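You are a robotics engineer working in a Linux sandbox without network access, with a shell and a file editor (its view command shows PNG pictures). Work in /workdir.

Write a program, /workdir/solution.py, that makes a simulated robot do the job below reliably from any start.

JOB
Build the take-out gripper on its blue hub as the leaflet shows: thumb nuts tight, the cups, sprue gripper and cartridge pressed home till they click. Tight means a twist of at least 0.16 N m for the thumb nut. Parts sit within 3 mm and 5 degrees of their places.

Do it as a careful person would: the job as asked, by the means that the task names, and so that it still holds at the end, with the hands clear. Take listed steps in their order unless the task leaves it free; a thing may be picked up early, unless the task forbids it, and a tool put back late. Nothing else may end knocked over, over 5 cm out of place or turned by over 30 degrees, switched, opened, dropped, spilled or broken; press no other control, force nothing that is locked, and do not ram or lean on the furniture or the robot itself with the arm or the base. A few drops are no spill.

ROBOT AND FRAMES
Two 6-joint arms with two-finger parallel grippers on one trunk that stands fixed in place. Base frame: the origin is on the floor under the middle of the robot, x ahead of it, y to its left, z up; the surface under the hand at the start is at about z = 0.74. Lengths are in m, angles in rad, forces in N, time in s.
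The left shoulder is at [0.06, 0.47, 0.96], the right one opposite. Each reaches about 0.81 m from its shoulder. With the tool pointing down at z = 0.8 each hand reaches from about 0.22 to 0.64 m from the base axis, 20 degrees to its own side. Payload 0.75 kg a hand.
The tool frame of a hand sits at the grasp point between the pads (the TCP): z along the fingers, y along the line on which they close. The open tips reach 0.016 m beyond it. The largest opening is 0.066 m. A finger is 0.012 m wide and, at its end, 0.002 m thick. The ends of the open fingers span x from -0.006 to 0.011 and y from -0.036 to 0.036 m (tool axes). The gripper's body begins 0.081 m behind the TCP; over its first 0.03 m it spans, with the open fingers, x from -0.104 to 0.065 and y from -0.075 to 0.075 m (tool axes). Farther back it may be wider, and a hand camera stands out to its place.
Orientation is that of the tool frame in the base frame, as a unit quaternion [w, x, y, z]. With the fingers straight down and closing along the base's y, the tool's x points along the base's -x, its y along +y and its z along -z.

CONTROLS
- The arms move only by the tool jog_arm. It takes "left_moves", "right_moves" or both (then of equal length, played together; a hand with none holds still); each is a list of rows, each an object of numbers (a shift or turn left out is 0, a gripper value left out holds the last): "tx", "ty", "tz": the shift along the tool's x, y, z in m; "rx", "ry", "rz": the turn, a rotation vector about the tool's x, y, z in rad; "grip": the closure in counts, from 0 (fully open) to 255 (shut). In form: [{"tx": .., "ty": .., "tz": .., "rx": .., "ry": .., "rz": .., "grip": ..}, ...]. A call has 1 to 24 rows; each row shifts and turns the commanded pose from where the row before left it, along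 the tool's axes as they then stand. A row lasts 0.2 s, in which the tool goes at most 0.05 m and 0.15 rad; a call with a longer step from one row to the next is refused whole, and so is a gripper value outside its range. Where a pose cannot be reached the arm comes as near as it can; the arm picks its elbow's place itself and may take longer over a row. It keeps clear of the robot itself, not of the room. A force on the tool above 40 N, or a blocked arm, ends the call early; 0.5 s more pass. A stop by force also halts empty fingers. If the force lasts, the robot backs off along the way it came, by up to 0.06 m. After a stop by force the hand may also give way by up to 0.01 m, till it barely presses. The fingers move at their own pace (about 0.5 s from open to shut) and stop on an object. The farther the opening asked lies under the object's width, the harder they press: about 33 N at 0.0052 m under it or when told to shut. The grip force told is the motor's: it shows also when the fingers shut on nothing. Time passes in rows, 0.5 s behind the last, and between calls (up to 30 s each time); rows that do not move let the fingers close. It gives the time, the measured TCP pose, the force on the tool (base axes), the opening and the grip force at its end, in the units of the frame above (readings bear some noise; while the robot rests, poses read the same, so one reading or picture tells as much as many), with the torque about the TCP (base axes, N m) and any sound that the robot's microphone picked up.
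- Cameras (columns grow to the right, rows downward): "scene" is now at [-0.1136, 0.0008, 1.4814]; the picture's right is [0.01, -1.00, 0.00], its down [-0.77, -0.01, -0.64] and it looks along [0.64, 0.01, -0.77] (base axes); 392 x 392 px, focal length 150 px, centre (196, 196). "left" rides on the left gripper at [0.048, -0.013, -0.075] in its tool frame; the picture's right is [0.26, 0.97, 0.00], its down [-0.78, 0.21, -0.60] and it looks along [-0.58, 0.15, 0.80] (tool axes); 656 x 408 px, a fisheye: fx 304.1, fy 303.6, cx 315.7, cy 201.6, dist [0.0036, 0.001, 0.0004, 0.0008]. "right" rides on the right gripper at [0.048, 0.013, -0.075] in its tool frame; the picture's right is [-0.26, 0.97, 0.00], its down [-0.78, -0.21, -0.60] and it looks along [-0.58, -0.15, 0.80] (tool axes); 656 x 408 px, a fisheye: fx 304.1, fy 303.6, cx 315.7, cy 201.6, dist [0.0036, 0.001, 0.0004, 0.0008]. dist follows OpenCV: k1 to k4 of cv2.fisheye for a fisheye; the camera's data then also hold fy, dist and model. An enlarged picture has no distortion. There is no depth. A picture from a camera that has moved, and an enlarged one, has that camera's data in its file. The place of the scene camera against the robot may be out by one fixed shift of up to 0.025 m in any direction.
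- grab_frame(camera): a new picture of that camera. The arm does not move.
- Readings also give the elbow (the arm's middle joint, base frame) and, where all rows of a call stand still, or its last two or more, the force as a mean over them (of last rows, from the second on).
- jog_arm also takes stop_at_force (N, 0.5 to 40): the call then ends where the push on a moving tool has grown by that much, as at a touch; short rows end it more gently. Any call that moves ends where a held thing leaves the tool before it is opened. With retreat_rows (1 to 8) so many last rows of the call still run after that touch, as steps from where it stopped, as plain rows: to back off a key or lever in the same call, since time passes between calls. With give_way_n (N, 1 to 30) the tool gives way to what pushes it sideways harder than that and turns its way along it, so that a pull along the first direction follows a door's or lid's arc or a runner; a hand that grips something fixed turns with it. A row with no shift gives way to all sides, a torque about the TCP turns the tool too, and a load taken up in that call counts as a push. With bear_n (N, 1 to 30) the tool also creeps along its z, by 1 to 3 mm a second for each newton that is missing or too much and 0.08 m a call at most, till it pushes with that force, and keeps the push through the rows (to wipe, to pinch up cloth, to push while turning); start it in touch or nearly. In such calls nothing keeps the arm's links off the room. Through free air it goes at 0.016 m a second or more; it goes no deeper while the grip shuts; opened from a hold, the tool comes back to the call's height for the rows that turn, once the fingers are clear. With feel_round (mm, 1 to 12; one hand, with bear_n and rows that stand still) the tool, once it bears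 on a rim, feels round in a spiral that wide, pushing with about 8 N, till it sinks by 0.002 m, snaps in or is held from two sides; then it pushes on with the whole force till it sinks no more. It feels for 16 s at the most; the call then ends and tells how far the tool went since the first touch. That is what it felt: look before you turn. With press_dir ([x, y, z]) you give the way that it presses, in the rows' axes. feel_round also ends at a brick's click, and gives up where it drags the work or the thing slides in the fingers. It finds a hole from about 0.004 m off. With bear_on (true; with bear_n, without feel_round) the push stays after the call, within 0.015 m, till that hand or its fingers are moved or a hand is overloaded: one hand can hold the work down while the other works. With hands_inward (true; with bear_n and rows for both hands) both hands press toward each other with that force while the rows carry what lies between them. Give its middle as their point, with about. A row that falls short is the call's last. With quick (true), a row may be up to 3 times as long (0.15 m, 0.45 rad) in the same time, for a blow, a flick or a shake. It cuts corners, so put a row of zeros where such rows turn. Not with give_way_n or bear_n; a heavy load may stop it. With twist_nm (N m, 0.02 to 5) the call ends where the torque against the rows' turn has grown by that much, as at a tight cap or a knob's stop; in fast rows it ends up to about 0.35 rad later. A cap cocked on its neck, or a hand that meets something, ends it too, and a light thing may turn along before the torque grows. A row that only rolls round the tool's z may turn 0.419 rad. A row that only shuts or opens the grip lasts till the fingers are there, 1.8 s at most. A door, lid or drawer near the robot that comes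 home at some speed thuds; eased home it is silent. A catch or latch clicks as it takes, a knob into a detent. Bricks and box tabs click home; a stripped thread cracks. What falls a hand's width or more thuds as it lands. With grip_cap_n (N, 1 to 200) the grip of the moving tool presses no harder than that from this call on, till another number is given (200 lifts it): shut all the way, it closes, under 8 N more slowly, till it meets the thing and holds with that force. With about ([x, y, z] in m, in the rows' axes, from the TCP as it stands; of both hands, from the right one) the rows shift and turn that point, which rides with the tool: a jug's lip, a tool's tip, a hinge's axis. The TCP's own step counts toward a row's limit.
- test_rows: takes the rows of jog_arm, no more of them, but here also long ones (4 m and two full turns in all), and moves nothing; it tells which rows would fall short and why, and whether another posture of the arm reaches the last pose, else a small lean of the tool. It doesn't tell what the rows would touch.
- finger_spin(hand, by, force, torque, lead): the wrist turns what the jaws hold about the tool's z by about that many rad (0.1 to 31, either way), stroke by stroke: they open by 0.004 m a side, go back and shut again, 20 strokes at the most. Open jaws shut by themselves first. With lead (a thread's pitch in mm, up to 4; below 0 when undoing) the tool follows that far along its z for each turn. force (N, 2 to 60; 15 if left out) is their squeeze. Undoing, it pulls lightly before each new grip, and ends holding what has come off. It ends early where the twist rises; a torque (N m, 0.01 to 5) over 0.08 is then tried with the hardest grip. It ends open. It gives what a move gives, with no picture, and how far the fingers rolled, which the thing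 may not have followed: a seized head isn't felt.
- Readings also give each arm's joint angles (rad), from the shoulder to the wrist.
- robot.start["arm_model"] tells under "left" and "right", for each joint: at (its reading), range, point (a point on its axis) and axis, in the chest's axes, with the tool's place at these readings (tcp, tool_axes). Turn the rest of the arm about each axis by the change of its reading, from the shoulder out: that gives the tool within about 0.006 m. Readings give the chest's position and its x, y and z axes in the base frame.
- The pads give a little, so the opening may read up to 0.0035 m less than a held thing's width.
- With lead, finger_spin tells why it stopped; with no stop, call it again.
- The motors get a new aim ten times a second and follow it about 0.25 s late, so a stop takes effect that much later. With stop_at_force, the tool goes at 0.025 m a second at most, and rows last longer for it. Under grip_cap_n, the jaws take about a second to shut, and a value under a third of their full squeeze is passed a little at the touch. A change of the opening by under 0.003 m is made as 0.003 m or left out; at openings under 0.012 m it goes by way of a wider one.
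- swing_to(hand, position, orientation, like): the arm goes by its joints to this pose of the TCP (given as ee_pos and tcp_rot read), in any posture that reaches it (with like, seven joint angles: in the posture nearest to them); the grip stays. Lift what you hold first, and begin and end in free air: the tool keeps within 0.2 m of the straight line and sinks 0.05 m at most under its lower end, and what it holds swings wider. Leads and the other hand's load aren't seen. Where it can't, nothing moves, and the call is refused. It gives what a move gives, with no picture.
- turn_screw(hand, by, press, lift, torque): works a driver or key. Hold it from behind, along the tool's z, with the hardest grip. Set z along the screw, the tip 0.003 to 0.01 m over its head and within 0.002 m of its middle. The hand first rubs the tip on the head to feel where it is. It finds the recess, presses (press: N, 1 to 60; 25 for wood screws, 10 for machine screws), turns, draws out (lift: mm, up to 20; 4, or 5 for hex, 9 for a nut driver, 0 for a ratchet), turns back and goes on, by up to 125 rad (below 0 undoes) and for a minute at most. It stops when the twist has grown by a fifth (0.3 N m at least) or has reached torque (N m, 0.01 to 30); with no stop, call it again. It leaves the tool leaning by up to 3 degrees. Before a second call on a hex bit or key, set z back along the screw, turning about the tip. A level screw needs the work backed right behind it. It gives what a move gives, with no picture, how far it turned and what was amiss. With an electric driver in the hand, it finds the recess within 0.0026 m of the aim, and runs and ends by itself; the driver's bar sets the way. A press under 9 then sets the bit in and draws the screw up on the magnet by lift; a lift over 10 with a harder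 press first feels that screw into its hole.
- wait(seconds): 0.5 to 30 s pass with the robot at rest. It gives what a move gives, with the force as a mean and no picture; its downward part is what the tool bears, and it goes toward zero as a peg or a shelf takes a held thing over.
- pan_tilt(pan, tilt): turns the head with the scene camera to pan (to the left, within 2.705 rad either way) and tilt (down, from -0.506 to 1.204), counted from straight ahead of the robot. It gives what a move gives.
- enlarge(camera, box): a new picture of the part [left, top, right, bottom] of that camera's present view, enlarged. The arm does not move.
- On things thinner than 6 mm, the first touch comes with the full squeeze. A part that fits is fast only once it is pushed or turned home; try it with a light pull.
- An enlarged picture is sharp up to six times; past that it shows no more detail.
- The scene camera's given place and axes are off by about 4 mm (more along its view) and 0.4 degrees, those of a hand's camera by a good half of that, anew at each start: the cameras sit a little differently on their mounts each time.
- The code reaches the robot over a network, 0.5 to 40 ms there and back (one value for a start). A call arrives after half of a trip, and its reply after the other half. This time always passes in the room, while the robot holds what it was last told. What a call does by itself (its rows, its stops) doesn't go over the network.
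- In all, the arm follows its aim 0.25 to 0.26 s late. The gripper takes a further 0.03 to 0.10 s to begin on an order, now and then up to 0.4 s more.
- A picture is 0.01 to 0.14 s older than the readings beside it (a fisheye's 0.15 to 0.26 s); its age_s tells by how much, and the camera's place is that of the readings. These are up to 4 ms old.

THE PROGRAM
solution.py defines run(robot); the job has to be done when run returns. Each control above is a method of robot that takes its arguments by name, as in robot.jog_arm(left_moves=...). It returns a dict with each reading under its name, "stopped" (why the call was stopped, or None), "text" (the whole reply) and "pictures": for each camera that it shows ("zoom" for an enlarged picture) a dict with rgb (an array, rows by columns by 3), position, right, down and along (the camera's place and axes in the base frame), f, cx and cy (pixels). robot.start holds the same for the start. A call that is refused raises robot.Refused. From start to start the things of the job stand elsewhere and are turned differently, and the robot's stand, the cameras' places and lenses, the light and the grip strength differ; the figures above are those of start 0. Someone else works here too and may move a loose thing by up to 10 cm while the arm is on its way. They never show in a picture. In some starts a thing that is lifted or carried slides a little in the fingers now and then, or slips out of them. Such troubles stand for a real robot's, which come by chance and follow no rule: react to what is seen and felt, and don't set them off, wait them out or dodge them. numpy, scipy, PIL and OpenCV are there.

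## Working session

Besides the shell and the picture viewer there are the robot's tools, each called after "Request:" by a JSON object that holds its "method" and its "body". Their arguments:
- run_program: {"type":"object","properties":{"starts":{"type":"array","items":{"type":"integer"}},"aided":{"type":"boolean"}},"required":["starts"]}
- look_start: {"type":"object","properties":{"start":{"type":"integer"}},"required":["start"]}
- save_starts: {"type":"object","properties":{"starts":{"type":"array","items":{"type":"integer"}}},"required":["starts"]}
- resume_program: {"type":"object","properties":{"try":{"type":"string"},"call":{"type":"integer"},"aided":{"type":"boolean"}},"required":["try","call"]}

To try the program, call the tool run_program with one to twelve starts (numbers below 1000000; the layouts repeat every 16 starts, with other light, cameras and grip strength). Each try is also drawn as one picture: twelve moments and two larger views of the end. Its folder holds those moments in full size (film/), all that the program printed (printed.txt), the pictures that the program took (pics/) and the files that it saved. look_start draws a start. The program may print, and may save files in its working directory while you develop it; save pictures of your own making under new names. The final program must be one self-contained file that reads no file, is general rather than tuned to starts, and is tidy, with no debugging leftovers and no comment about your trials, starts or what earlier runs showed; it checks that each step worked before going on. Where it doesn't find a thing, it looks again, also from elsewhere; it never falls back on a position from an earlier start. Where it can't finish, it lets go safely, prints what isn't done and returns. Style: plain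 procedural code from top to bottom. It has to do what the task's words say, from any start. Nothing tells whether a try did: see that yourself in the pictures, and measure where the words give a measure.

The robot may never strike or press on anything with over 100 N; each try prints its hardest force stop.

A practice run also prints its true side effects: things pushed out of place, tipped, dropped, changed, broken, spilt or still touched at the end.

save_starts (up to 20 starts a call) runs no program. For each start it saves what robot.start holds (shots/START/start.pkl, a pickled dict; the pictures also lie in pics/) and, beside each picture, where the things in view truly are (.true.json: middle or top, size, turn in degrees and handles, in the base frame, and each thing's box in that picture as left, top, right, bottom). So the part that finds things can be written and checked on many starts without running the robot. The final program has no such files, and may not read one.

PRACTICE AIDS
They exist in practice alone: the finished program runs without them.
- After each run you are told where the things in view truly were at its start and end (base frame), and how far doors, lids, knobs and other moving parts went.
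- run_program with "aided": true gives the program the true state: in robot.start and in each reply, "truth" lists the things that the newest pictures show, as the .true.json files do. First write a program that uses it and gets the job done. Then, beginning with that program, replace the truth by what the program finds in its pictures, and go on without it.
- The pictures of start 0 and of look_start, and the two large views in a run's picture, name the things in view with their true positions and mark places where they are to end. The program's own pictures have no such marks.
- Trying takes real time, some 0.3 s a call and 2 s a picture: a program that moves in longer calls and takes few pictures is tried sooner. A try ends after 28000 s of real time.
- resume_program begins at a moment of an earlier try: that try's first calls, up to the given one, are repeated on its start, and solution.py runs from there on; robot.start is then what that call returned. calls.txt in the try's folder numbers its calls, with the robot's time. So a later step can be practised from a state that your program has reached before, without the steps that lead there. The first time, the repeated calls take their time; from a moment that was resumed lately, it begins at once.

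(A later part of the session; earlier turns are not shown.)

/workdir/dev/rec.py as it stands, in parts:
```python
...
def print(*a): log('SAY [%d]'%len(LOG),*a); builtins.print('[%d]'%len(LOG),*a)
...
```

Request:
{"method": "run_program", "body": {"starts": [5,6,7,8,9,10,11,12,14,32,33,34], "aided": true}}

```text
start 5: the program ran to its end; ended at 1305 s after 789 calls; force stops 0; side effects: none; picture: runs/027_start5/film.png
truly, at the start (base frame, m): cup rail middle [0.522, 0.172, 0.771], turned -102.0 degrees; cup rail middle [0.612, 0.065, 0.771], turned -78.0 degrees; thumb nut middle [0.374, 0.056, 0.747], turned -102.0 degrees; suction cup middle [0.51, -0.218, 0.763], turned -113.0 degrees; suction cup middle [0.485, -0.277, 0.763], turned -113.0 degrees; thumb nut middle [0.476, 0.037, 0.747], turned -105.0 degrees; suction cup middle [0.569, -0.243, 0.763], turned -113.0 degrees; suction cup middle [0.544, -0.302, 0.763], turned -113.0 degrees; sprue gripper middle [0.344, -0.224, 0.78], turned -72.0 degrees; vacuum cartridge middle [0.365, -0.288, 0.771], turned -72.0 degrees; parts block middle [0.355, -0.256, 0.749], turned -72.0 degrees; peg board middle [0.527, -0.26, 0.748], turned -113.0 degrees
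truly, at the end (base frame, m): cup rail middle [0.557, -0.066, 0.837], turned -90.0 degrees; cup rail middle [0.473, -0.065, 0.837], turned -90.0 degrees; thumb nut middle [0.603, -0.056, 0.813], turned -23.0 degrees; suction cup middle [0.51, -0.218, 0.763], turned -113.0 degrees; suction cup middle [0.485, -0.277, 0.763], turned -113.0 degrees; thumb nut middle [0.557, -0.065, 0.833], turned -151.0 degrees; suction cup middle [0.569, -0.243, 0.763], turned -113.0 degrees; suction cup middle [0.544, -0.302, 0.763], turned -113.0 degrees; sprue gripper middle [0.344, -0.224, 0.78], turned -72.0 degrees; vacuum cartridge middle [0.365, -0.288, 0.771], turned -72.0 degrees; parts block middle [0.355, -0.256, 0.749], turned -72.0 degrees; scrap tray middle [0.525, 0.44, 0.755], turned -90.0 degrees; filter middle [0.485, 0.565, 0.771], turned -90.0 degrees; filter block middle [0.485, 0.565, 0.749], turned -90.0 degrees; peg board middle [0.527, -0.26, 0.748], turned -113.0 degrees
[273] Trying again: the fingers missed the thumb nut on its stud.
[552] Trying again: no loose thumb nut was found.
[578] Trying again: no loose thumb nut was found.
[604] Trying again: no loose thumb nut was found.
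[630] Trying again: no loose thumb nut was found.
[656] Trying again: no loose thumb nut was found.
[681] Trying again: no loose thumb nut was found.
[708] Trying again: no loose thumb nut was found.
[735] Trying again: no loose thumb nut was found.
[761] Trying again: no loose thumb nut was found.
[788] Trying again: no loose thumb nut was found.
[789] Stopped: the thumb nut could not be fitted. Not done: thumb nut, suction cup, suction cup, suction cup, suction cup, sprue gripper, vacuum cartridge.

start 6: the program ran to its end; ended at 2239 s after 1373 calls; force stops 0; side effects: none; picture: runs/027_start6/film.png
truly, at the start (base frame, m): cup rail middle [0.503, 0.13, 0.771], turned -92.0 degrees; cup rail middle [0.668, 0.081, 0.771], turned -118.0 degrees; thumb nut middle [0.344, 0.132, 0.747], turned -102.0 degrees; suction cup middle [0.547, -0.226, 0.763], turned -90.0 degrees; suction cup middle [0.547, -0.29, 0.763], turned -90.0 degrees; thumb nut middle [0.443, 0.088, 0.747], turned -80.0 degrees; suction cup middle [0.611, -0.226, 0.763], turned -90.0 degrees; suction cup middle [0.611, -0.29, 0.763], turned -90.0 degrees; sprue gripper middle [0.346, -0.192, 0.78], turned -107.0 degrees; vacuum cartridge middle [0.326, -0.257, 0.771], turned -107.0 degrees; parts block middle [0.336, -0.225, 0.749], turned -107.0 degrees; peg board middle [0.579, -0.258, 0.748], turned -90.0 degrees
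truly, at the end (base frame, m): cup rail middle [0.557, -0.066, 0.837], turned -90.0 degrees; cup rail middle [0.473, -0.065, 0.837], turned -90.0 degrees; thumb nut middle [0.557, -0.065, 0.833], turned -137.0 degrees; suction cup middle [0.473, -0.108, 0.876], turned -82.0 degrees; suction cup middle [0.473, -0.021, 0.876], turned -59.0 degrees; thumb nut middle [0.473, -0.065, 0.833], turned -106.0 degrees; suction cup middle [0.557, -0.022, 0.876], turned -100.0 degrees; sprue gripper middle [0.515, -0.065, 0.828], turned -90.0 degrees; vacuum cartridge middle [0.324, -0.262, 0.771], turned -106.0 degrees; parts block middle [0.333, -0.229, 0.749], turned -106.0 degrees; filter middle [0.485, 0.565, 0.771], turned -90.0 degrees; scrap tray middle [0.525, 0.44, 0.755], turned -90.0 degrees; filter block middle [0.485, 0.565, 0.749], turned -90.0 degrees; peg board middle [0.579, -0.258, 0.748], turned -89.0 degrees
[115] Trying again: the right hand was stopped: stopped in row 6 (right hand): the held thing left the tool; the commanded pose is now the measured one.
[522] Trying again: the thumb nut is not where it was.
[1004] Trying again: the right hand cannot reach its next pose.
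[1151] Trying again: no loose vacuum cartridge was found.
[1176] Trying again: no loose vacuum cartridge was found.
[1200] Trying again: no loose vacuum cartridge was found.
[1224] Trying again: no loose vacuum cartridge was found.
[1248] Trying again: no loose vacuum cartridge was found.
[1273] Trying again: no loose vacuum cartridge was found.
[1297] Trying again: no loose vacuum cartridge was found.
[1322] Trying again: no loose vacuum cartridge was found.
[1347] Trying again: no loose vacuum cartridge was found.
[1372] Trying again: no loose vacuum cartridge was found.
[1373] Stopped: the vacuum cartridge could not be fitted. Not done: vacuum cartridge.

start 7: the program ran to its end; ended at 2096 s after 1350 calls; force stops 0; side effects: none; picture: runs/027_start7/film.png
truly, at the start (base frame, m): cup rail middle [0.537, 0.129, 0.771], turned -105.0 degrees; cup rail middle [0.657, 0.116, 0.771], turned -101.0 degrees; thumb nut middle [0.412, 0.097, 0.747], turned -62.0 degrees; suction cup middle [0.504, -0.291, 0.763], turned -70.0 degrees; suction cup middle [0.526, -0.352, 0.763], turned -70.0 degrees; thumb nut middle [0.546, 0.032, 0.747], turned -102.0 degrees; suction cup middle [0.565, -0.27, 0.763], turned -70.0 degrees; suction cup middle [0.586, -0.33, 0.763], turned -70.0 degrees; sprue gripper middle [0.402, -0.226, 0.78], turned -107.0 degrees; vacuum cartridge middle [0.383, -0.291, 0.771], turned -107.0 degrees; parts block middle [0.392, -0.258, 0.749], turned -107.0 degrees; peg board middle [0.545, -0.311, 0.748], turned -70.0 degrees
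truly, at the end (base frame, m): cup rail middle [0.557, -0.065, 0.837], turned -90.0 degrees; cup rail middle [0.473, -0.065, 0.837], turned -90.0 degrees; thumb nut middle [0.557, -0.065, 0.833], turned -71.0 degrees; suction cup middle [0.473, -0.108, 0.876], turned -52.0 degrees; suction cup middle [0.557, -0.109, 0.876], turned -51.0 degrees; thumb nut middle [0.473, -0.065, 0.833], turned -140.0 degrees; suction cup middle [0.557, -0.022, 0.876], turned -78.0 degrees; suction cup middle [0.473, -0.021, 0.876], turned -41.0 degrees; sprue gripper middle [0.515, -0.065, 0.828], turned -90.0 degrees; vacuum cartridge middle [0.382, -0.292, 0.771], turned -106.0 degrees; parts block middle [0.391, -0.26, 0.749], turned -106.0 degrees; filter middle [0.485, 0.565, 0.771], turned -90.0 degrees; scrap tray middle [0.525, 0.44, 0.755], turned -90.0 degrees; filter block middle [0.485, 0.565, 0.749], turned -90.0 degrees; peg board middle [0.542, -0.31, 0.748], turned -71.0 degrees; clogged filter middle [0.615, 0.565, 0.765], turned -90.0 degrees
[1113] Trying again: no loose vacuum cartridge was found.
[1139] Trying again: no loose vacuum cartridge was found.
[1166] Trying again: no loose vacuum cartridge was found.
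[1192] Trying again: no loose vacuum cartridge was found.
[1218] Trying again: no loose vacuum cartridge was found.
[1245] Trying again: no loose vacuum cartridge was found.
[1272] Trying again: no loose vacuum cartridge was found.
[1297] Trying again: no loose vacuum cartridge was found.
[1323] Trying again: no loose vacuum cartridge was found.
[1349] Trying again: no loose vacuum cartridge was found.
[1350] Stopped: the vacuum cartridge could not be fitted. Not done: vacuum cartridge.

start 8: the program ran to its end; ended at 1527 s after 985 calls; force stops 0; side effects: none; picture: runs/027_start8/film.png
truly, at the start (base frame, m): cup rail middle [0.538, 0.093, 0.771], turned -84.0 degrees; cup rail middle [0.637, 0.049, 0.771], turned -63.0 degrees; thumb nut middle [0.508, 0.22, 0.747], turned -116.0 degrees; suction cup middle [0.486, -0.291, 0.763], turned -92.0 degrees; suction cup middle [0.484, -0.355, 0.763], turned -92.0 degrees; thumb nut middle [0.415, 0.098, 0.747], turned -71.0 degrees; suction cup middle [0.55, -0.293, 0.763], turned -92.0 degrees; suction cup middle [0.548, -0.357, 0.763], turned -92.0 degrees; sprue gripper middle [0.391, -0.166, 0.78], turned -80.0 degrees; vacuum cartridge middle [0.404, -0.233, 0.771], turned -80.0 degrees; parts block middle [0.397, -0.2, 0.749], turned -80.0 degrees; peg board middle [0.517, -0.324, 0.748], turned -92.0 degrees
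truly, at the end (base frame, m): cup rail middle [0.557, -0.065, 0.837], turned -90.0 degrees; cup rail middle [0.473, -0.065, 0.837], turned -90.0 degrees; thumb nut middle [0.473, -0.065, 0.833], turned -159.0 degrees; suction cup middle [0.486, -0.292, 0.763], turned -92.0 degrees; suction cup middle [0.484, -0.355, 0.763], turned -92.0 degrees; thumb nut middle [0.557, -0.065, 0.833], turned -68.0 degrees; suction cup middle [0.626, -0.292, 0.752], turned -163.0 degrees; suction cup middle [0.548, -0.358, 0.763], turned -92.0 degrees; sprue gripper middle [0.391, -0.166, 0.78], turned -80.0 degrees; vacuum cartridge middle [0.404, -0.233, 0.771], turned -80.0 degrees; parts block middle [0.397, -0.2, 0.749], turned -80.0 degrees; scrap tray middle [0.525, 0.44, 0.755], turned -90.0 degrees; peg board middle [0.517, -0.325, 0.748], turned -92.0 degrees; filter block middle [0.485, 0.565, 0.749], turned -90.0 degrees
[836] Trying again: the right hand was stopped: stopped in row 4 (right hand): the held thing left the tool; the commanded pose is now the measured one.
[855] Trying again: the suction cup is not where it was.
[871] Trying again: the suction cup is not where it was.
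[887] Trying again: the suction cup is not where it was.
[903] Trying again: the suction cup is not where it was.
[919] Trying again: the suction cup is not where it was.
[935] Trying again: the suction cup is not where it was.
[951] Trying again: the suction cup is not where it was.
[967] Trying again: the suction cup is not where it was.
[983] Trying again: the suction cup is not where it was.
[985] Stopped: the suction cup could not be fitted. Not done: suction cup, suction cup, suction cup, suction cup, sprue gripper, vacuum cartridge.

start 9: the program ran to its end; ended at 2187 s after 1384 calls; force stops 0; side effects: none; picture: runs/027_start9/film.png
truly, at the start (base frame, m): cup rail middle [0.532, 0.111, 0.771], turned -111.0 degrees; cup rail middle [0.617, 0.146, 0.771], turned -102.0 degrees; thumb nut middle [0.392, 0.114, 0.747], turned -57.0 degrees; suction cup middle [0.54, -0.211, 0.763], turned -122.0 degrees; suction cup middle [0.506, -0.265, 0.763], turned -122.0 degrees; thumb nut middle [0.466, 0.13, 0.747], turned -57.0 degrees; suction cup middle [0.594, -0.244, 0.763], turned -122.0 degrees; suction cup middle [0.56, -0.299, 0.763], turned -122.0 degrees; sprue gripper middle [0.38, -0.183, 0.78], turned -118.0 degrees; vacuum cartridge middle [0.348, -0.243, 0.771], turned -118.0 degrees; parts block middle [0.364, -0.213, 0.749], turned -118.0 degrees; peg board middle [0.55, -0.255, 0.748], turned -122.0 degrees
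truly, at the end (base frame, m): cup rail middle [0.557, -0.064, 0.837], turned -90.0 degrees; cup rail middle [0.473, -0.065, 0.837], turned -90.0 degrees; thumb nut middle [0.557, -0.065, 0.833], turned -122.0 degrees; suction cup middle [0.473, -0.021, 0.876], turned -103.0 degrees; suction cup middle [0.473, -0.108, 0.876], turned -103.0 degrees; thumb nut middle [0.473, -0.065, 0.833], turned -94.0 degrees; suction cup middle [0.557, -0.021, 0.876], turned -131.0 degrees; suction cup middle [0.557, -0.108, 0.876], turned -113.0 degrees; sprue gripper middle [0.515, -0.065, 0.828], turned -90.0 degrees; vacuum cartridge middle [0.348, -0.244, 0.771], turned -117.0 degrees; parts block middle [0.363, -0.214, 0.749], turned -117.0 degrees; scrap tray middle [0.525, 0.44, 0.755], turned -90.0 degrees; filter block middle [0.485, 0.565, 0.749], turned -90.0 degrees; peg board middle [0.548, -0.254, 0.748], turned -122.0 degrees
[158] Trying again: the left hand was stopped: stopped in row 4 (left hand): the held thing left the tool; the commanded pose is now the measured one.
[1163] Trying again: no loose vacuum cartridge was found.
[1187] Trying again: no loose vacuum cartridge was found.
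[1211] Trying again: no loose vacuum cartridge was found.
[1235] Trying again: no loose vacuum cartridge was found.
[1259] Trying again: no loose vacuum cartridge was found.
[1284] Trying again: no loose vacuum cartridge was found.
[1308] Trying again: no loose vacuum cartridge was found.
[1333] Trying again: no loose vacuum cartridge was found.
[1358] Trying again: no loose vacuum cartridge was found.
[1383] Trying again: no loose vacuum cartridge was found.
[1384] Stopped: the vacuum cartridge could not be fitted. Not done: vacuum cartridge.

start 10: the program ran to its end; ended at 1170 s after 741 calls; force stops 0; side effects: rail nut on the floor; picture: runs/027_start10/film.png
truly, at the start (base frame, m): cup rail middle [0.519, 0.171, 0.771], turned -104.0 degrees; cup rail middle [0.638, 0.063, 0.771], turned -117.0 degrees; thumb nut middle [0.391, 0.087, 0.747], turned -90.0 degrees; suction cup middle [0.506, -0.303, 0.763], turned -53.0 degrees; suction cup middle [0.544, -0.354, 0.763], turned -53.0 degrees; thumb nut middle [0.495, 0.059, 0.747], turned -125.0 degrees; suction cup middle [0.557, -0.265, 0.763], turned -53.0 degrees; suction cup middle [0.595, -0.316, 0.763], turned -53.0 degrees; sprue gripper middle [0.344, -0.195, 0.78], turned -61.0 degrees; vacuum cartridge middle [0.377, -0.255, 0.771], turned -61.0 degrees; parts block middle [0.361, -0.225, 0.749], turned -61.0 degrees; peg board middle [0.551, -0.31, 0.748], turned -53.0 degrees
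truly, at the end (base frame, m): cup rail middle [0.557, -0.065, 0.837], turned -90.0 degrees; cup rail middle [0.473, -0.065, 0.837], turned -90.0 degrees; thumb nut middle [0.557, -0.065, 0.833], turned -107.0 degrees; suction cup middle [0.506, -0.303, 0.763], turned -53.0 degrees; suction cup middle [0.544, -0.354, 0.763], turned -53.0 degrees; thumb nut middle [-0.768, -1.175, 0.012], turned -133.0 degrees; suction cup middle [0.557, -0.265, 0.763], turned -53.0 degrees; suction cup middle [0.595, -0.316, 0.763], turned -53.0 degrees; sprue gripper middle [0.344, -0.195, 0.78], turned -61.0 degrees; vacuum cartridge middle [0.377, -0.255, 0.771], turned -61.0 degrees; parts block middle [0.361, -0.225, 0.749], turned -61.0 degrees; filter middle [0.485, 0.565, 0.771], turned -90.0 degrees; scrap tray middle [0.525, 0.44, 0.755], turned -90.0 degrees; filter block middle [0.485, 0.565, 0.749], turned -90.0 degrees; peg board middle [0.551, -0.31, 0.748], turned -53.0 degrees
[474] Trying again: the left hand was stopped: stopped in row 4 (left hand): the held thing left the tool; the commanded pose is now the measured one.
[530] Trying again: the thumb nut is not where it was.
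[579] Trying again: the fingers missed the thumb nut on its stud.
[610] Trying again: no loose thumb nut was found.
[636] Trying again: no loose thumb nut was found.
[661] Trying again: no loose thumb nut was found.
[688] Trying again: no loose thumb nut was found.
[714] Trying again: no loose thumb nut was found.
[740] Trying again: no loose thumb nut was found.
[741] Stopped: the thumb nut could not be fitted. Not done: thumb nut, suction cup, suction cup, suction cup, suction cup, sprue gripper, vacuum cartridge.

start 11: the program ran to its end; ended at 2079 s after 1391 calls; force stops 0; side effects: none; picture: runs/027_start11/film.png
truly, at the start (base frame, m): cup rail middle [0.51, 0.091, 0.771], turned -84.0 degrees; cup rail middle [0.616, 0.019, 0.771], turned -90.0 degrees; thumb nut middle [0.338, 0.078, 0.747], turned -66.0 degrees; suction cup middle [0.47, -0.197, 0.763], turned -85.0 degrees; suction cup middle [0.476, -0.261, 0.763], turned -85.0 degrees; thumb nut middle [0.45, 0.098, 0.747], turned -123.0 degrees; suction cup middle [0.539, -0.255, 0.763], turned -85.0 degrees; sprue gripper middle [0.341, -0.208, 0.78], turned -88.0 degrees; vacuum cartridge middle [0.343, -0.276, 0.771], turned -88.0 degrees; parts block middle [0.342, -0.242, 0.749], turned -88.0 degrees; peg board middle [0.504, -0.226, 0.748], turned -85.0 degrees
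truly, at the end (base frame, m): cup rail middle [0.557, -0.066, 0.837], turned -89.0 degrees; cup rail middle [0.473, -0.064, 0.837], turned -90.0 degrees; thumb nut middle [0.557, -0.065, 0.833], turned -73.0 degrees; suction cup middle [0.473, -0.021, 0.876], turned -74.0 degrees; suction cup middle [0.473, -0.108, 0.876], turned -74.0 degrees; thumb nut middle [0.473, -0.065, 0.833], turned -168.0 degrees; suction cup middle [0.557, -0.109, 0.876], turned -84.0 degrees; suction cup middle [0.557, -0.022, 0.876], turned -25.0 degrees; sprue gripper middle [0.515, -0.065, 0.828], turned -90.0 degrees; vacuum cartridge middle [0.342, -0.279, 0.771], turned -86.0 degrees; parts block middle [0.34, -0.246, 0.749], turned -86.0 degrees; filter middle [0.485, 0.565, 0.771], turned -90.0 degrees; scrap tray middle [0.525, 0.44, 0.755], turned -90.0 degrees; filter block middle [0.485, 0.565, 0.749], turned -90.0 degrees; peg board middle [0.504, -0.229, 0.748], turned -85.0 degrees; clogged filter middle [0.615, 0.565, 0.765], turned -90.0 degrees
[1017] Trying again: the right hand cannot reach its next pose.
[1154] Trying again: no loose vacuum cartridge was found.
[1181] Trying again: no loose vacuum cartridge was found.
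[1207] Trying again: no loose vacuum cartridge was found.
[1233] Trying again: no loose vacuum cartridge was found.
[1260] Trying again: no loose vacuum cartridge was found.
[1286] Trying again: no loose vacuum cartridge was found.
[1313] Trying again: no loose vacuum cartridge was found.
[1339] Trying again: no loose vacuum cartridge was found.
[1364] Trying again: no loose vacuum cartridge was found.
[1390] Trying again: no loose vacuum cartridge was found.
[1391] Stopped: the vacuum cartridge could not be fitted. Not done: vacuum cartridge.

start 12: the program ran to its end; ended at 1099 s after 734 calls; force stops 0; side effects: none; picture: runs/027_start12/film.png
truly, at the start (base frame, m): cup rail middle [0.537, 0.135, 0.771], turned -96.0 degrees; cup rail middle [0.616, 0.133, 0.771], turned -92.0 degrees; thumb nut middle [0.48, 0.184, 0.747], turned -74.0 degrees; suction cup middle [0.543, -0.195, 0.763], turned -104.0 degrees; suction cup middle [0.527, -0.257, 0.763], turned -104.0 degrees; thumb nut middle [0.38, 0.04, 0.747], turned -58.0 degrees; suction cup middle [0.605, -0.211, 0.763], turned -104.0 degrees; suction cup middle [0.589, -0.273, 0.763], turned -104.0 degrees; sprue gripper middle [0.359, -0.115, 0.78], turned -81.0 degrees; vacuum cartridge middle [0.369, -0.182, 0.771], turned -81.0 degrees; parts block middle [0.364, -0.149, 0.749], turned -81.0 degrees; peg board middle [0.566, -0.234, 0.748], turned -104.0 degrees
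truly, at the end (base frame, m): cup rail middle [0.557, -0.064, 0.837], turned -90.0 degrees; cup rail middle [0.473, -0.064, 0.837], turned -90.0 degrees; thumb nut middle [0.355, 0.045, 0.747], turned -94.0 degrees; suction cup middle [0.543, -0.195, 0.763], turned -104.0 degrees; suction cup middle [0.527, -0.257, 0.763], turned -104.0 degrees; thumb nut middle [0.557, -0.065, 0.833], turned -92.0 degrees; suction cup middle [0.605, -0.211, 0.763], turned -104.0 degrees; sprue gripper middle [0.359, -0.115, 0.78], turned -81.0 degrees; vacuum cartridge middle [0.369, -0.182, 0.771], turned -81.0 degrees; filter middle [0.485, 0.565, 0.771], turned -90.0 degrees; scrap tray middle [0.525, 0.44, 0.755], turned -90.0 degrees; parts block middle [0.364, -0.149, 0.749], turned -81.0 degrees; filter block middle [0.485, 0.565, 0.749], turned -90.0 degrees; peg board middle [0.566, -0.234, 0.748], turned -104.0 degrees
[580] Trying again: the right hand cannot reach its next pose.
[599] Trying again: the right hand cannot reach its next pose.
[618] Trying again: the right hand cannot reach its next pose.
[637] Trying again: the right hand cannot reach its next pose.
[656] Trying again: the right hand cannot reach its next pose.
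[675] Trying again: the right hand cannot reach its next pose.
[694] Trying again: the right hand cannot reach its next pose.
[713] Trying again: the right hand cannot reach its next pose.
[732] Trying again: the right hand cannot reach its next pose.
[734] Stopped: the thumb nut could not be fitted. Not done: thumb nut, suction cup, suction cup, suction cup, suction cup, sprue gripper, vacuum cartridge.

start 14: the program ran to its end; ended at 1949 s after 1192 calls; force stops 0; side effects: none; picture: runs/027_start14/film.png
truly, at the start (base frame, m): cup rail middle [0.498, 0.121, 0.771], turned -90.0 degrees; cup rail middle [0.587, 0.087, 0.771], turned -95.0 degrees; thumb nut middle [0.559, 0.195, 0.747], turned -65.0 degrees; suction cup middle [0.515, -0.299, 0.763], turned -73.0 degrees; suction cup middle [0.534, -0.36, 0.763], turned -73.0 degrees; thumb nut middle [0.342, -0.007, 0.747], turned -112.0 degrees; suction cup middle [0.577, -0.28, 0.763], turned -73.0 degrees; suction cup middle [0.595, -0.341, 0.763], turned -73.0 degrees; sprue gripper middle [0.432, -0.208, 0.78], turned -101.0 degrees; vacuum cartridge middle [0.419, -0.275, 0.771], turned -101.0 degrees; parts block middle [0.425, -0.241, 0.749], turned -101.0 degrees; peg board middle [0.555, -0.32, 0.748], turned -73.0 degrees; gripper leaflet middle [0.757, 0.052, 0.873], turned -93.0 degrees
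truly, at the end (base frame, m): cup rail middle [0.557, -0.065, 0.837], turned -90.0 degrees; cup rail middle [0.473, -0.064, 0.837], turned -90.0 degrees; thumb nut middle [0.473, -0.065, 0.833], turned -122.0 degrees; suction cup middle [0.473, -0.021, 0.876], turned -44.0 degrees; suction cup middle [0.557, -0.108, 0.876], turned -55.0 degrees; thumb nut middle [0.557, -0.065, 0.833], turned -150.0 degrees; suction cup middle [0.557, -0.021, 0.876], turned -84.0 degrees; suction cup middle [0.473, -0.108, 0.876], turned -43.0 degrees; sprue gripper middle [0.515, -0.065, 0.828], turned -90.0 degrees; vacuum cartridge middle [0.418, -0.275, 0.771], turned -101.0 degrees; parts block middle [0.425, -0.242, 0.749], turned -101.0 degrees; scrap tray middle [0.525, 0.44, 0.755], turned -90.0 degrees; filter middle [0.485, 0.565, 0.771], turned -90.0 degrees; filter block middle [0.485, 0.565, 0.749], turned -90.0 degrees; peg board middle [0.558, -0.319, 0.748], turned -75.0 degrees
[84] Trying again: the cup rail has left the fingers.
[975] Trying again: no loose vacuum cartridge was found.
[999] Trying again: no loose vacuum cartridge was found.
[1023] Trying again: no loose vacuum cartridge was found.
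[1047] Trying again: no loose vacuum cartridge was found.
[1071] Trying again: no loose vacuum cartridge was found.
[1095] Trying again: no loose vacuum cartridge was found.
[1119] Trying again: no loose vacuum cartridge was found.
[1143] Trying again: no loose vacuum cartridge was found.
[1167] Trying again: no loose vacuum cartridge was found.
[1191] Trying again: no loose vacuum cartridge was found.
[1192] Stopped: the vacuum cartridge could not be fitted. Not done: vacuum cartridge.

start 32: the program ran to its end; ended at 1992 s after 1311 calls; force stops 0; side effects: none; picture: runs/027_start32/film.png
truly, at the start (base frame, m): cup rail middle [0.547, 0.144, 0.771], turned -85.0 degrees; cup rail middle [0.592, 0.13, 0.771], turned -87.0 degrees; thumb nut middle [0.424, 0.143, 0.747], turned -73.0 degrees; suction cup middle [0.513, -0.211, 0.763], turned -86.0 degrees; suction cup middle [0.518, -0.275, 0.763], turned -86.0 degrees; thumb nut middle [0.487, 0.082, 0.747], turned -64.0 degrees; suction cup middle [0.577, -0.207, 0.763], turned -86.0 degrees; suction cup middle [0.581, -0.271, 0.763], turned -86.0 degrees; sprue gripper middle [0.375, -0.142, 0.78], turned -89.0 degrees; vacuum cartridge middle [0.376, -0.21, 0.771], turned -89.0 degrees; parts block middle [0.376, -0.176, 0.749], turned -89.0 degrees; peg board middle [0.547, -0.241, 0.748], turned -86.0 degrees
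truly, at the end (base frame, m): cup rail middle [0.557, -0.065, 0.837], turned -90.0 degrees; cup rail middle [0.473, -0.065, 0.837], turned -90.0 degrees; thumb nut middle [0.557, -0.065, 0.833], turned -148.0 degrees; suction cup middle [0.557, -0.108, 0.876], turned -75.0 degrees; suction cup middle [0.473, -0.109, 0.876], turned -63.0 degrees; thumb nut middle [0.473, -0.065, 0.833], turned -88.0 degrees; suction cup middle [0.557, -0.021, 0.876], turned -107.0 degrees; suction cup middle [0.473, -0.022, 0.876], turned -55.0 degrees; sprue gripper middle [0.515, -0.065, 0.828], turned -90.0 degrees; vacuum cartridge middle [0.376, -0.21, 0.771], turned -89.0 degrees; scrap tray middle [0.525, 0.44, 0.755], turned -90.0 degrees; filter middle [0.485, 0.565, 0.771], turned -90.0 degrees; parts block middle [0.376, -0.176, 0.749], turned -89.0 degrees; filter block middle [0.485, 0.565, 0.749], turned -90.0 degrees; peg board middle [0.544, -0.24, 0.748], turned -86.0 degrees; clogged filter middle [0.615, 0.565, 0.765], turned -90.0 degrees
[174] Trying again: the left hand was stopped: stopped in row 7 (left hand): the held thing left the tool; the commanded pose is now the measured one.
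[896] Trying again: the right hand was stopped: stopped in row 1 (right hand): the held thing left the tool; the commanded pose is now the measured one.
[1078] Trying again: no loose vacuum cartridge was found.
[1103] Trying again: no loose vacuum cartridge was found.
[1128] Trying again: no loose vacuum cartridge was found.
[1153] Trying again: no loose vacuum cartridge was found.
[1179] Trying again: no loose vacuum cartridge was found.
[1205] Trying again: no loose vacuum cartridge was found.
[1231] Trying again: no loose vacuum cartridge was found.
[1257] Trying again: no loose vacuum cartridge was found.
[1284] Trying again: no loose vacuum cartridge was found.
[1310] Trying again: no loose vacuum cartridge was found.
[1311] Stopped: the vacuum cartridge could not be fitted. Not done: vacuum cartridge.

start 33: the program ran to its end; ended at 1942 s after 1254 calls; force stops 0; side effects: none; picture: runs/027_start33/film.png
truly, at the start (base frame, m): cup rail middle [0.408, 0.115, 0.771], turned -93.0 degrees; cup rail middle [0.574, 0.17, 0.771], turned -60.0 degrees; thumb nut middle [0.459, 0.183, 0.747], turned -91.0 degrees; suction cup middle [0.498, -0.185, 0.763], turned -86.0 degrees; suction cup middle [0.503, -0.249, 0.763], turned -86.0 degrees; thumb nut middle [0.486, 0.082, 0.747], turned -71.0 degrees; suction cup middle [0.562, -0.18, 0.763], turned -86.0 degrees; suction cup middle [0.567, -0.244, 0.763], turned -86.0 degrees; sprue gripper middle [0.345, -0.186, 0.78], turned -72.0 degrees; vacuum cartridge middle [0.365, -0.251, 0.771], turned -72.0 degrees; parts block middle [0.355, -0.219, 0.749], turned -72.0 degrees; peg board middle [0.532, -0.215, 0.748], turned -86.0 degrees
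truly, at the end (base frame, m): cup rail middle [0.557, -0.065, 0.837], turned -90.0 degrees; cup rail middle [0.473, -0.065, 0.837], turned -90.0 degrees; thumb nut middle [0.557, -0.065, 0.833], turned -132.0 degrees; suction cup middle [0.473, -0.109, 0.876], turned -131.0 degrees; suction cup middle [0.473, -0.022, 0.876], turned -55.0 degrees; thumb nut middle [0.473, -0.065, 0.833], turned -88.0 degrees; suction cup middle [0.557, -0.022, 0.876], turned -105.0 degrees; suction cup middle [0.557, -0.109, 0.876], turned -74.0 degrees; sprue gripper middle [0.515, -0.065, 0.828], turned -90.0 degrees; vacuum cartridge middle [0.365, -0.251, 0.771], turned -72.0 degrees; parts block middle [0.354, -0.219, 0.749], turned -72.0 degrees; filter middle [0.485, 0.565, 0.771], turned -90.0 degrees; scrap tray middle [0.525, 0.44, 0.755], turned -90.0 degrees; filter block middle [0.485, 0.565, 0.749], turned -90.0 degrees; peg board middle [0.528, -0.216, 0.748], turned -85.0 degrees
[961] Trying again: the right hand was stopped: stopped in row 5 (right hand): the held thing left the tool; the commanded pose is now the measured one.
[1015] Trying again: no loose vacuum cartridge was found.
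[1042] Trying again: no loose vacuum cartridge was found.
[1068] Trying again: no loose vacuum cartridge was found.
[1094] Trying again: no loose vacuum cartridge was found.
[1121] Trying again: no loose vacuum cartridge was found.
[1147] Trying again: no loose vacuum cartridge was found.
[1174] Trying again: no loose vacuum cartridge was found.
[1201] Trying again: no loose vacuum cartridge was found.
[1227] Trying again: no loose vacuum cartridge was found.
[1253] Trying again: no loose vacuum cartridge was found.
[1254] Stopped: the vacuum cartridge could not be fitted. Not done: vacuum cartridge.

start 34: the program ran to its end; ended at 1255 s after 791 calls; force stops 0; side effects: none; picture: runs/027_start34/film.png
truly, at the start (base frame, m): cup rail middle [0.527, 0.109, 0.771], turned -92.0 degrees; cup rail middle [0.574, 0.119, 0.771], turned -96.0 degrees; thumb nut middle [0.563, 0.216, 0.747], turned -123.0 degrees; suction cup middle [0.529, -0.275, 0.763], turned -89.0 degrees; suction cup middle [0.53, -0.339, 0.763], turned -89.0 degrees; thumb nut middle [0.35, 0.025, 0.747], turned -60.0 degrees; suction cup middle [0.593, -0.275, 0.763], turned -89.0 degrees; suction cup middle [0.593, -0.339, 0.763], turned -89.0 degrees; sprue gripper middle [0.391, -0.199, 0.78], turned -77.0 degrees; vacuum cartridge middle [0.407, -0.265, 0.771], turned -77.0 degrees; parts block middle [0.399, -0.232, 0.749], turned -77.0 degrees; peg board middle [0.561, -0.307, 0.748], turned -89.0 degrees
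truly, at the end (base frame, m): cup rail middle [0.557, -0.064, 0.837], turned -90.0 degrees; cup rail middle [0.473, -0.065, 0.837], turned -90.0 degrees; thumb nut middle [0.243, 0.011, 0.747], turned -156.0 degrees; suction cup middle [0.529, -0.275, 0.763], turned -89.0 degrees; suction cup middle [0.53, -0.339, 0.763], turned -89.0 degrees; thumb nut middle [0.557, -0.065, 0.833], turned -67.0 degrees; suction cup middle [0.593, -0.275, 0.763], turned -89.0 degrees; suction cup middle [0.593, -0.339, 0.763], turned -89.0 degrees; sprue gripper middle [0.391, -0.199, 0.78], turned -77.0 degrees; vacuum cartridge middle [0.407, -0.265, 0.771], turned -77.0 degrees; parts block middle [0.399, -0.232, 0.749], turned -77.0 degrees; filter middle [0.485, 0.565, 0.771], turned -90.0 degrees; scrap tray middle [0.525, 0.44, 0.755], turned -90.0 degrees; filter block middle [0.485, 0.565, 0.749], turned -90.0 degrees; peg board middle [0.561, -0.307, 0.748], turned -89.0 degrees
[575] Trying again: the thumb nut is not where it was.
[602] Trying again: no loose thumb nut was found.
[629] Trying again: no loose thumb nut was found.
[656] Trying again: no loose thumb nut was found.
[682] Trying again: no loose thumb nut was found.
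[709] Trying again: no loose thumb nut was found.
[736] Trying again: no loose thumb nut was found.
[763] Trying again: no loose thumb nut was found.
[790] Trying again: no loose thumb nut was found.
[791] Stopped: the thumb nut could not be fitted. Not done: thumb nut, suction cup, suction cup, suction cup, suction cup, sprue gripper, vacuum cartridge.
```

```bash
cd /workdir && for s in 6 8 9 10 14 32 33; do echo "== $s"; grep -E -B5 -A1 "held thing left|has left the fingers" runs/027_start$s/dbg.txt | grep -v "^SAY.*stopped in row" | grep -vE "steer|free " | cut -c1-150; done
```

```text
== 6
  [107] locate cup rail 0.84 [-0.13 -0.5   0.15  0.    0.   -0.1 ]
closed 0.0195 33.0 [0.27 0.39 0.02] [1.03 1.97 0.43]
lifted 0.0195 33.1 [ 3.4  4.3 -4.3]
  [113] grip cup rail 0.74 [-0.73  0.03 -0.05  0.15 -0.32  0.39]
   [114] jog_arm stopped: stopped in row 6 (right hand): the held thing left the tool; the commanded pose is now the measured one
  lost cup rail 0.01 [37.88 -2.3  66.    0.    0.    1.67]
== 8
  [822] survey 13
plan suction cup [(np.float64(8.1), True), (np.float64(8.0), True), (np.float64(7.9), True), (np.float64(8.0), True)] right m5.1 c6.9 y0 t30 h-20>40 s
  [827] locate suction cup 0.94 [-0.51  0.04 -0.12  0.    0.    0.  ]
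  [830] locate suction cup 0.93 [-0.04 -0.06  0.    0.    0.    0.  ]
closed 0.024 4.8 [ 0.63 -0.24 -0.17] [0.2  0.27 2.43]
   [835] jog_arm stopped: stopped in row 4 (right hand): the held thing left the tool; the commanded pose is now the measured one
  lost suction cup 0.00 [  35.14 -228.66    9.88    0.      0.      0.  ]
== 9
  [139] survey 13
plan cup rail [(-997.0, True), (np.float64(6.1), False), (np.float64(-698.2), False)] left m6.6 c7.5 y44 t15 h-32>-40 start [0.1  0.21] goal [-0.22  0
  [144] locate cup rail 0.94 [-0.15  0.7  -1.26  0.    0.    0.48]
  [147] locate cup rail 0.94 [-0.25 -0.12  0.1   0.    0.   -0.02]
closed 0.0133 32.9 [ 0.26 -0.58  0.3 ] [-3.82  2.44  2.28]
   [157] jog_arm stopped: stopped in row 4 (left hand): the held thing left the tool; the commanded pose is now the measured one
  [170] survey 13
--
CHECKPOINT 7 945 None real 1282 cpu 103
  [954] survey 13
plan suction cup [(np.float64(11.0), True)] right m8.0 c7.9 y0 t0 h20>40 start [-0.01 -0.2 ] goal [-0.04 -0.04  0.12]
  [959] locate suction cup 0.96 [-0.6  -0.72 -0.76  0.    0.   -0.  ]
  [962] locate suction cup 0.98 [-0.27  0.27  0.13  0.    0.   -0.  ]
   [965] jog_arm stopped: stopped in row 2 (right hand): the held thing left the tool; the commanded pose is now the measured one
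closed 0.0251 18.4 [ 0.12 -0.25 -0.74] [-0.3  -0.6   2.13]
== 10
  [456] survey 13
plan thumb nut [(np.float64(-0.3), True), (np.float64(7.2), False), (np.float64(0.6), False)] left m7.1 c7.9 y0 t12 h-50>-70 start [-0.02  0.12] goal 
  [461] locate thumb nut 0.85 [-0.36 -0.19 -0.38  0.    0.    0.  ]
  [464] locate thumb nut 0.81 [-0.04 -0.16 -0.12  0.    0.    0.  ]
closed 0.0223 32.9 [ 0.9  -0.22  0.05] [ 3.78 -3.28  0.03]
   [473] jog_arm stopped: stopped in row 4 (left hand): the held thing left the tool; the commanded pose is now the measured one
  lost thumb nut 0.00 [-20.39 122.96  -0.5    0.     0.     0.  ]
== 14
plan cup rail [(-997.0, True), (np.float64(4.0), False), (np.float64(2.9), False), (-997.0, True), (np.float64(3.6), False), (np.float64(1.1), False)]
  [75] locate cup rail 0.88 [-1.02  0.19 -1.66  0.    0.   -0.3 ]
  [78] locate cup rail 0.93 [ 0.03 -0.06 -0.75  0.    0.    0.14]
closed 0.0132 33.2 [-0.58  0.27 -0.58] [ 1.44 -0.97  0.01]
lifted 0.0065 33.3 [-0.7  0.5 -2.8]
SAY [84] Trying again: the cup rail has left the fingers.
  [96] survey 13
--
CHECKPOINT 7 777 None real 1131 cpu 102
  [786] survey 13
plan suction cup [(np.float64(10.9), True)] right m7.9 c7.9 y0 t0 h10>40 start [ 0.08 -0.28] goal [-0.04 -0.04  0.12]
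  [791] locate suction cup 0.94 [-0.27 -1.29 -0.84  0.    0.   -0.  ]
  [794] locate suction cup 0.98 [ 0.13 -0.18 -0.25  0.    0.   -0.  ]
   [798] jog_arm stopped: stopped in row 2 (right hand): the held thing left the tool; the commanded pose is now the measured one
closed 0.0248 33.4 [ 0.71  0.38 -0.36] [-2.91 -1.03  2.22]
== 32
  [162] locate cup rail 0.94 [-0.14  0.35  0.47  0.    0.   -0.06]
closed 0.0133 33.3 [-0.04 -0.42  0.63] [ 2.44 -1.54 -0.18]
lifted 0.0133 32.6 [ 0.   0.2 -4. ]
  [172] grip cup rail 0.94 [-1.28  0.26 -0.02  0.34  0.99 -0.12]
   [173] jog_arm stopped: stopped in row 7 (left hand): the held thing left the tool; the commanded pose is now the measured one
  lost cup rail 0.04 [ 76.24 192.61  -1.51   0.     0.     2.4 ]
--
  [889] locate suction cup 0.97 [ 0.02 -0.06 -0.06  0.    0.    0.  ]
closed 0.0237 4.6 [-0.71 -0.91  0.14] [0.23 0.66 3.52]
lifted 0.0226 4.9 [-1.2  0.3 -2.3]
  [894] grip suction cup 0.56 [ 0.95  2.23 -2.02  5.62 -4.52 -0.19]
   [895] jog_arm stopped: stopped in row 1 (right hand): the held thing left the tool; the commanded pose is now the measured one
== 33
  stroke 0 [ 42.6   -0.08 101.83] h 10.1 [-9.6 -8.3  2.2] [0.16 0.02 0.13] 0.0225 33.0 5.33
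  stroke 0 [ 43.82   0.14 101.22] h 10.1 [-6.2 -6.3  0.7] [ 0.11 -0.03  0.07] 0.0225 33.6 5.48
  stroke 0 [ 42.73   0.04 101.88] h 10.4 [-7.4 -7.3  1.6] [-0.1  -0.01  0.05] 0.0225 32.6 5.63
   [426] jog_arm stopped: stopped in row 6 (right hand): the torque grew by the amount asked; the commanded pose is now the measured one
  stroke 0 [ 42.71   0.59 101.69] h 33.9 [ 0.4 -0.4 -2.9] [ 0.14 -0.03 -0.03] 0.0222 33.1 5.78
   [431] jog_arm stopped: stopped in row 3 (right hand): the held thing left the tool; the commanded pose is now the measured one
  stroke 1 [ 42.24   2.09 107.21] h 57.8 [4.4 4.1 0.6] [-0.06  0.06  0.05] 0.0 23.4 5.87
--
CHECKPOINT 5 738 None real 1049 cpu 85
  [749] survey 13
plan suction cup [(np.float64(10.0), True), (np.float64(10.1), True), (np.float64(10.1), True)] right m7.1 c7.9 y0 t12 h20>30 start [ 0.05 -0.18] goal
  [754] locate suction cup 0.96 [-0.82 -0.01 -0.65  0.    0.   -0.  ]
  [757] locate suction cup 0.98 [-0.04  0.02 -0.1   0.    0.   -0.  ]
   [762] jog_arm stopped: stopped in row 3 (right hand): the held thing left the tool; the commanded pose is now the measured one
closed 0.0261 18.5 [2.04 0.96 0.82] [-1.79 -0.54  0.12]
--
  hover [-3.89 -0.47 -9.63] [ 0.87 -0.44  0.12]
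     sunk [-3.96 -0.42 -9.72] [5.96 6.45 1.06]
  tried sprue gripper [ 0.  -0.4  0. ] landed [-3.96 -0.42 -9.72] True
AGAIN
   [960] jog_arm stopped: stopped in row 5 (right hand): the held thing left the tool; the commanded pose is now the measured one
  [975] survey 13
```

```bash
cd /workdir && cat > dev/t42.py <<'E'
import re,glob,sys
import numpy as np
np.set_printoptions(precision=1,suppress=True,linewidth=200)
def nums(s): return [float(v) for v in re.findall(r'-?\d+\.\d*',s)]
for d in sorted(glob.glob(sys.argv[1])):
  t0=open(d+'/dbg.txt').read(); out=[]
  for step in (2,3):
    if 'CHECKPOINT %d'%step not in t0: continue
    t=t0.split('CHECKPOINT %d'%step)[1].split('CHECKPOINT')[0]
    z=np.array([nums(l)[2] for l in t.split('\n') if l.startswith('  stroke')])
    if len(z): out.append('%d z %s'%(len(z),np.percentile(z,[0,20,50,80,100])))
  cups=[l for k in (4,5,6,7) if 'CHECKPOINT %d'%k in t0 for l in t0.split('CHECKPOINT %d'%k)[1].split('CHECKPOINT')[0].split('\n') if l.startswith('closed') or l.startswith('lifted')]
  print(d[5:].ljust(12),*out,' '.join('%s%.1f/%.0f'%('' if l[0]=='c' else '>',nums(l)[0]*1000,nums(l)[1]) for l in cups))
E
python3 dev/t42.py 'runs/026_start*'; python3 dev/t42.py 'runs/027_start*'
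```

```text
026_start10  41 z [ 94.3  97.3  97.8  98.2 106.8] 27 z [95.5 96.4 97.1 97.5 98.3] 27.8/33 >28.4/0 27.0/33 >27.3/0 27.0/32 >27.0/1 26.7/34 >27.0/-0
026_start11  39 z [93.4 95.9 96.8 97.4 99.1] 27 z [ 96.5  97.   97.5  98.4 100. ] 27.0/33 >27.3/-0 27.3/34 >27.3/-0 27.0/33 >27.3/-0 27.0/33 >27.3/-0
026_start12  
026_start13  38 z [95.1 96.5 97.1 97.3 97.9] 27 z [ 96.4  96.8  97.4  98.2 100. ] 28.0/33 >28.3/-0 26.6/33 >26.9/-0 26.9/33 >27.3/-0 26.6/33 >26.9/1
026_start14  34 z [92.8 97.2 97.5 97.9 98.3] 26 z [ 96.3  96.8  97.1  97.7 103.1] 27.5/33 >28.1/2 27.0/33 >27.3/0 26.7/33 >27.3/2 27.0/33 >27.3/-0
026_start15  41 z [94.1 97.3 97.7 98.4 99.1] 27 z [96.1 96.8 97.2 98.  99.2] 27.8/33 >28.0/0 26.7/33 >27.0/1 27.2/33 >27.5/-0 26.0/33 >26.2/1
026_start4   39 z [92.6 97.2 97.8 98.2 98.8] 27 z [ 96.   96.7  97.3  97.7 100.6] 27.5/33 >27.8/0 26.9/33 >27.2/1 26.9/33 >26.9/0 26.6/33 >27.0/0
026_start5   45 z [95.5 96.4 97.2 97.6 99.2] 27 z [ 96.3  97.   97.5  97.9 100.4] 26.7/29 >26.9/0 26.9/29 >27.4/0 26.7/29 >26.9/1 27.1/29 >27.6/1
026_start6   50 z [95.4 96.9 97.4 97.8 98.5] 27 z [95.  95.7 96.7 97.1 99.1] 27.8/33 >28.1/1 27.0/34 >27.3/-0 27.0/33 >22.1/-1 27.0/33 >18.5/-1 26.8/33 >27.0/2
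026_start7   58 z [ 95.7  96.7  97.4  98.2 103.1] 27 z [96.2 97.1 97.4 98.1 99.5] 26.6/33 >27.3/5 27.3/33 >27.6/0 26.9/33 >19.9/-0 26.6/33 >26.9/0
026_start8   65 z [95.8 96.9 97.5 98.1 99. ] 28 z [ 94.4  95.5  96.8  97.4 100.9] 28.1/33 >28.2/2 26.5/32 >26.9/1 27.2/33 >27.5/-1 26.4/33 >26.5/-1
026_start9   66 z [96.9 97.4 97.8 98.  99.4] 26 z [ 93.6  96.6  97.4  98.3 100.5] 28.1/33 >28.1/5 26.6/33 >27.0/-0 27.0/33 >27.4/1 27.0/33 >27.4/0
027_start10  40 z [93.2 94.2 95.4 96.9 98.4] 
027_start11  58 z [ 92.1  94.2  96.6  97.9 100.1] 28 z [96.4 96.8 97.4 97.9 98.9] 27.9/33 >27.9/33 27.6/32 >27.6/33 27.3/33 >27.6/33 27.6/33 >27.6/33
027_start12  54 z [93.7 97.  97.4 97.9 98.7] 
027_start14  34 z [95.6 97.2 97.6 97.9 99.4] 27 z [ 96.   96.7  97.2  97.7 100.3] 28.1/32 >28.1/32 27.3/33 >27.3/33 27.3/33 >27.5/33 24.8/33 >27.0/33
027_start32  35 z [96.  96.6 96.9 97.3 99. ] 27 z [91.5 96.6 96.9 97.2 98.3] 28.1/24 >28.1/33 23.7/4 >23.3/4 23.7/4 >23.3/4 23.7/5 >22.6/5 23.3/4 >23.3/3
027_start33  48 z [ 94.2  97.4  98.7 101.  107.2] 27 z [96.3 96.7 97.2 97.7 98.5] 23.7/4 >23.7/4 26.1/18 >27.0/22 23.4/5 >23.4/4 23.7/6 >23.4/6
027_start34  59 z [ 96.1  96.8  97.   97.3 100.5] 
027_start5   43 z [96.3 97.  97.3 97.8 99.3] 
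027_start6   48 z [93.2 94.4 96.  96.9 97.8] 28 z [ 96.2  97.   97.4  97.8 100.1] 28.1/33 >28.1/33 27.3/33 >27.3/33 27.3/33 >27.6/33 27.0/29 >27.3/28
027_start7   58 z [95.7 96.7 97.2 97.9 98.7] 32 z [ 95.9  96.9  97.4  97.8 103.4] 24.1/7 >24.1/6 23.4/6 >23.1/6 23.8/4 >23.8/4 23.4/5 >23.4/5
027_start8   67 z [95.9 97.1 97.6 98.2 98.6] 28 z [96.1 96.9 97.2 97.5 98.5] 24.0/5
027_start9   67 z [96.9 97.4 97.8 98.  99.6] 27 z [95.3 96.9 97.1 97.3 99.5] 28.1/33 >28.1/33 27.0/27 >27.0/26 27.4/27 >27.4/28 25.1/18 >27.4/24
```

```bash
cd /workdir && cat > dev/t43.py <<'E'
import re,glob,sys
import numpy as np
def nums(s): return [float(v) for v in re.findall(r'-?\d+\.\d*',s)]
for step in map(int,sys.argv[2:]):
  print('STEP',step)
  for d in sorted(glob.glob(sys.argv[1])):
    t=open(d+'/dbg.txt').read()
    if 'CHECKPOINT %d'%step not in t: continue
    t=t.split('CHECKPOINT %d'%step)[1].split('CHECKPOINT')[0]
    out=[];ns=0;sunk=[]
    for l in t.split('\n'):
        if ' steer ' in l: ns+=1
        elif ' sunk ' in l: sunk.append(nums(l))
        elif l.startswith('  tried'):
            v=nums(l); out.append('%s(%.1f,%.1f|%.1f,%.1f,%.1f s%d k%d)'%('OK' if 'True' in l else 'x',v[0],v[1],v[3],v[4],v[5],ns-1,len(sunk))); ns=0;sunk=[]
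        elif l.startswith('AGAIN'): out.append('//')
        elif l.startswith('SAY') and 'no loose' not in l: out.append('SAY')
    print(d[9:].ljust(8),' '.join(out))
E
python3 dev/t43.py 'runs/027_start*' 8
```

```text
STEP 8
start11  OK(0.0,-0.4|-0.7,-0.9,-5.0 s9 k1) // OK(-0.3,-0.6|-4.0,-0.4,-9.6 s9 k1) // SAY OK(0.0,-0.4|-2.2,-1.4,-6.7 s9 k1) // OK(0.4,-0.2|0.3,0.5,-6.5 s9 k1) // OK(0.6,-1.3|0.9,0.3,-3.4 s9 k1) // OK(-0.7,-0.0|-1.4,-0.1,-7.3 s9 k1)
start14  OK(0.0,-0.4|-0.6,-0.6,-3.5 s9 k1) // OK(-0.6,-0.8|-0.1,-0.1,-5.0 s3 k2) // OK(0.9,0.5|-0.9,0.2,-3.6 s9 k1) // OK(-0.2,-0.2|0.1,0.0,-3.0 s2 k1)
start32  OK(0.0,-0.4|-2.1,-1.4,-9.7 s9 k1) // OK(-0.6,0.0|-3.6,-0.7,-10.3 s9 k1) // OK(0.5,0.3|-1.0,-0.5,-6.1 s1 k1) // OK(-0.0,0.1|0.1,0.6,-2.9 s6 k1)
start33  OK(0.0,-0.4|-4.0,-0.4,-9.7 s9 k1) // SAY
start6   OK(0.0,-0.4|-1.6,-0.8,-7.9 s2 k2) // OK(0.3,-1.4|-3.4,-1.0,-6.6 s9 k1) // OK(0.1,-0.4|-3.3,-0.7,-6.8 s9 k1) // SAY OK(0.0,-0.4|-3.1,-0.3,-9.2 s9 k1) // OK(-0.1,-0.3|-0.2,-0.5,-5.1 s4 k2) // x(-0.4,-0.3|3.3,2.7,0.2 s9 k2) OK(0.0,-0.4|0.1,-0.2,-5.3 s9 k1) // OK(0.2,-0.7|-0.7,-0.5,-3.2 s4 k1)
start7   x(0.0,-0.4|0.1,-0.9,0.0 s9 k2) OK(0.2,-0.2|0.0,0.0,-4.8 s9 k3) // OK(0.6,0.4|5.5,4.0,-4.3 s9 k3) // OK(0.4,-0.7|0.3,0.1,-2.2 s9 k1) // OK(0.0,-0.6|-0.6,0.1,-5.3 s9 k3)
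start9   OK(0.0,-0.4|-1.5,-0.9,-7.3 s5 k1) // x(-0.4,0.5|-3.2,-1.3,0.1 s9 k2) OK(0.0,-0.4|0.1,-0.2,-2.3 s9 k1) // OK(1.0,-0.4|-0.3,-0.7,-8.7 s9 k1) // OK(0.0,-0.8|-3.5,-0.2,-4.7 s9 k2)
```

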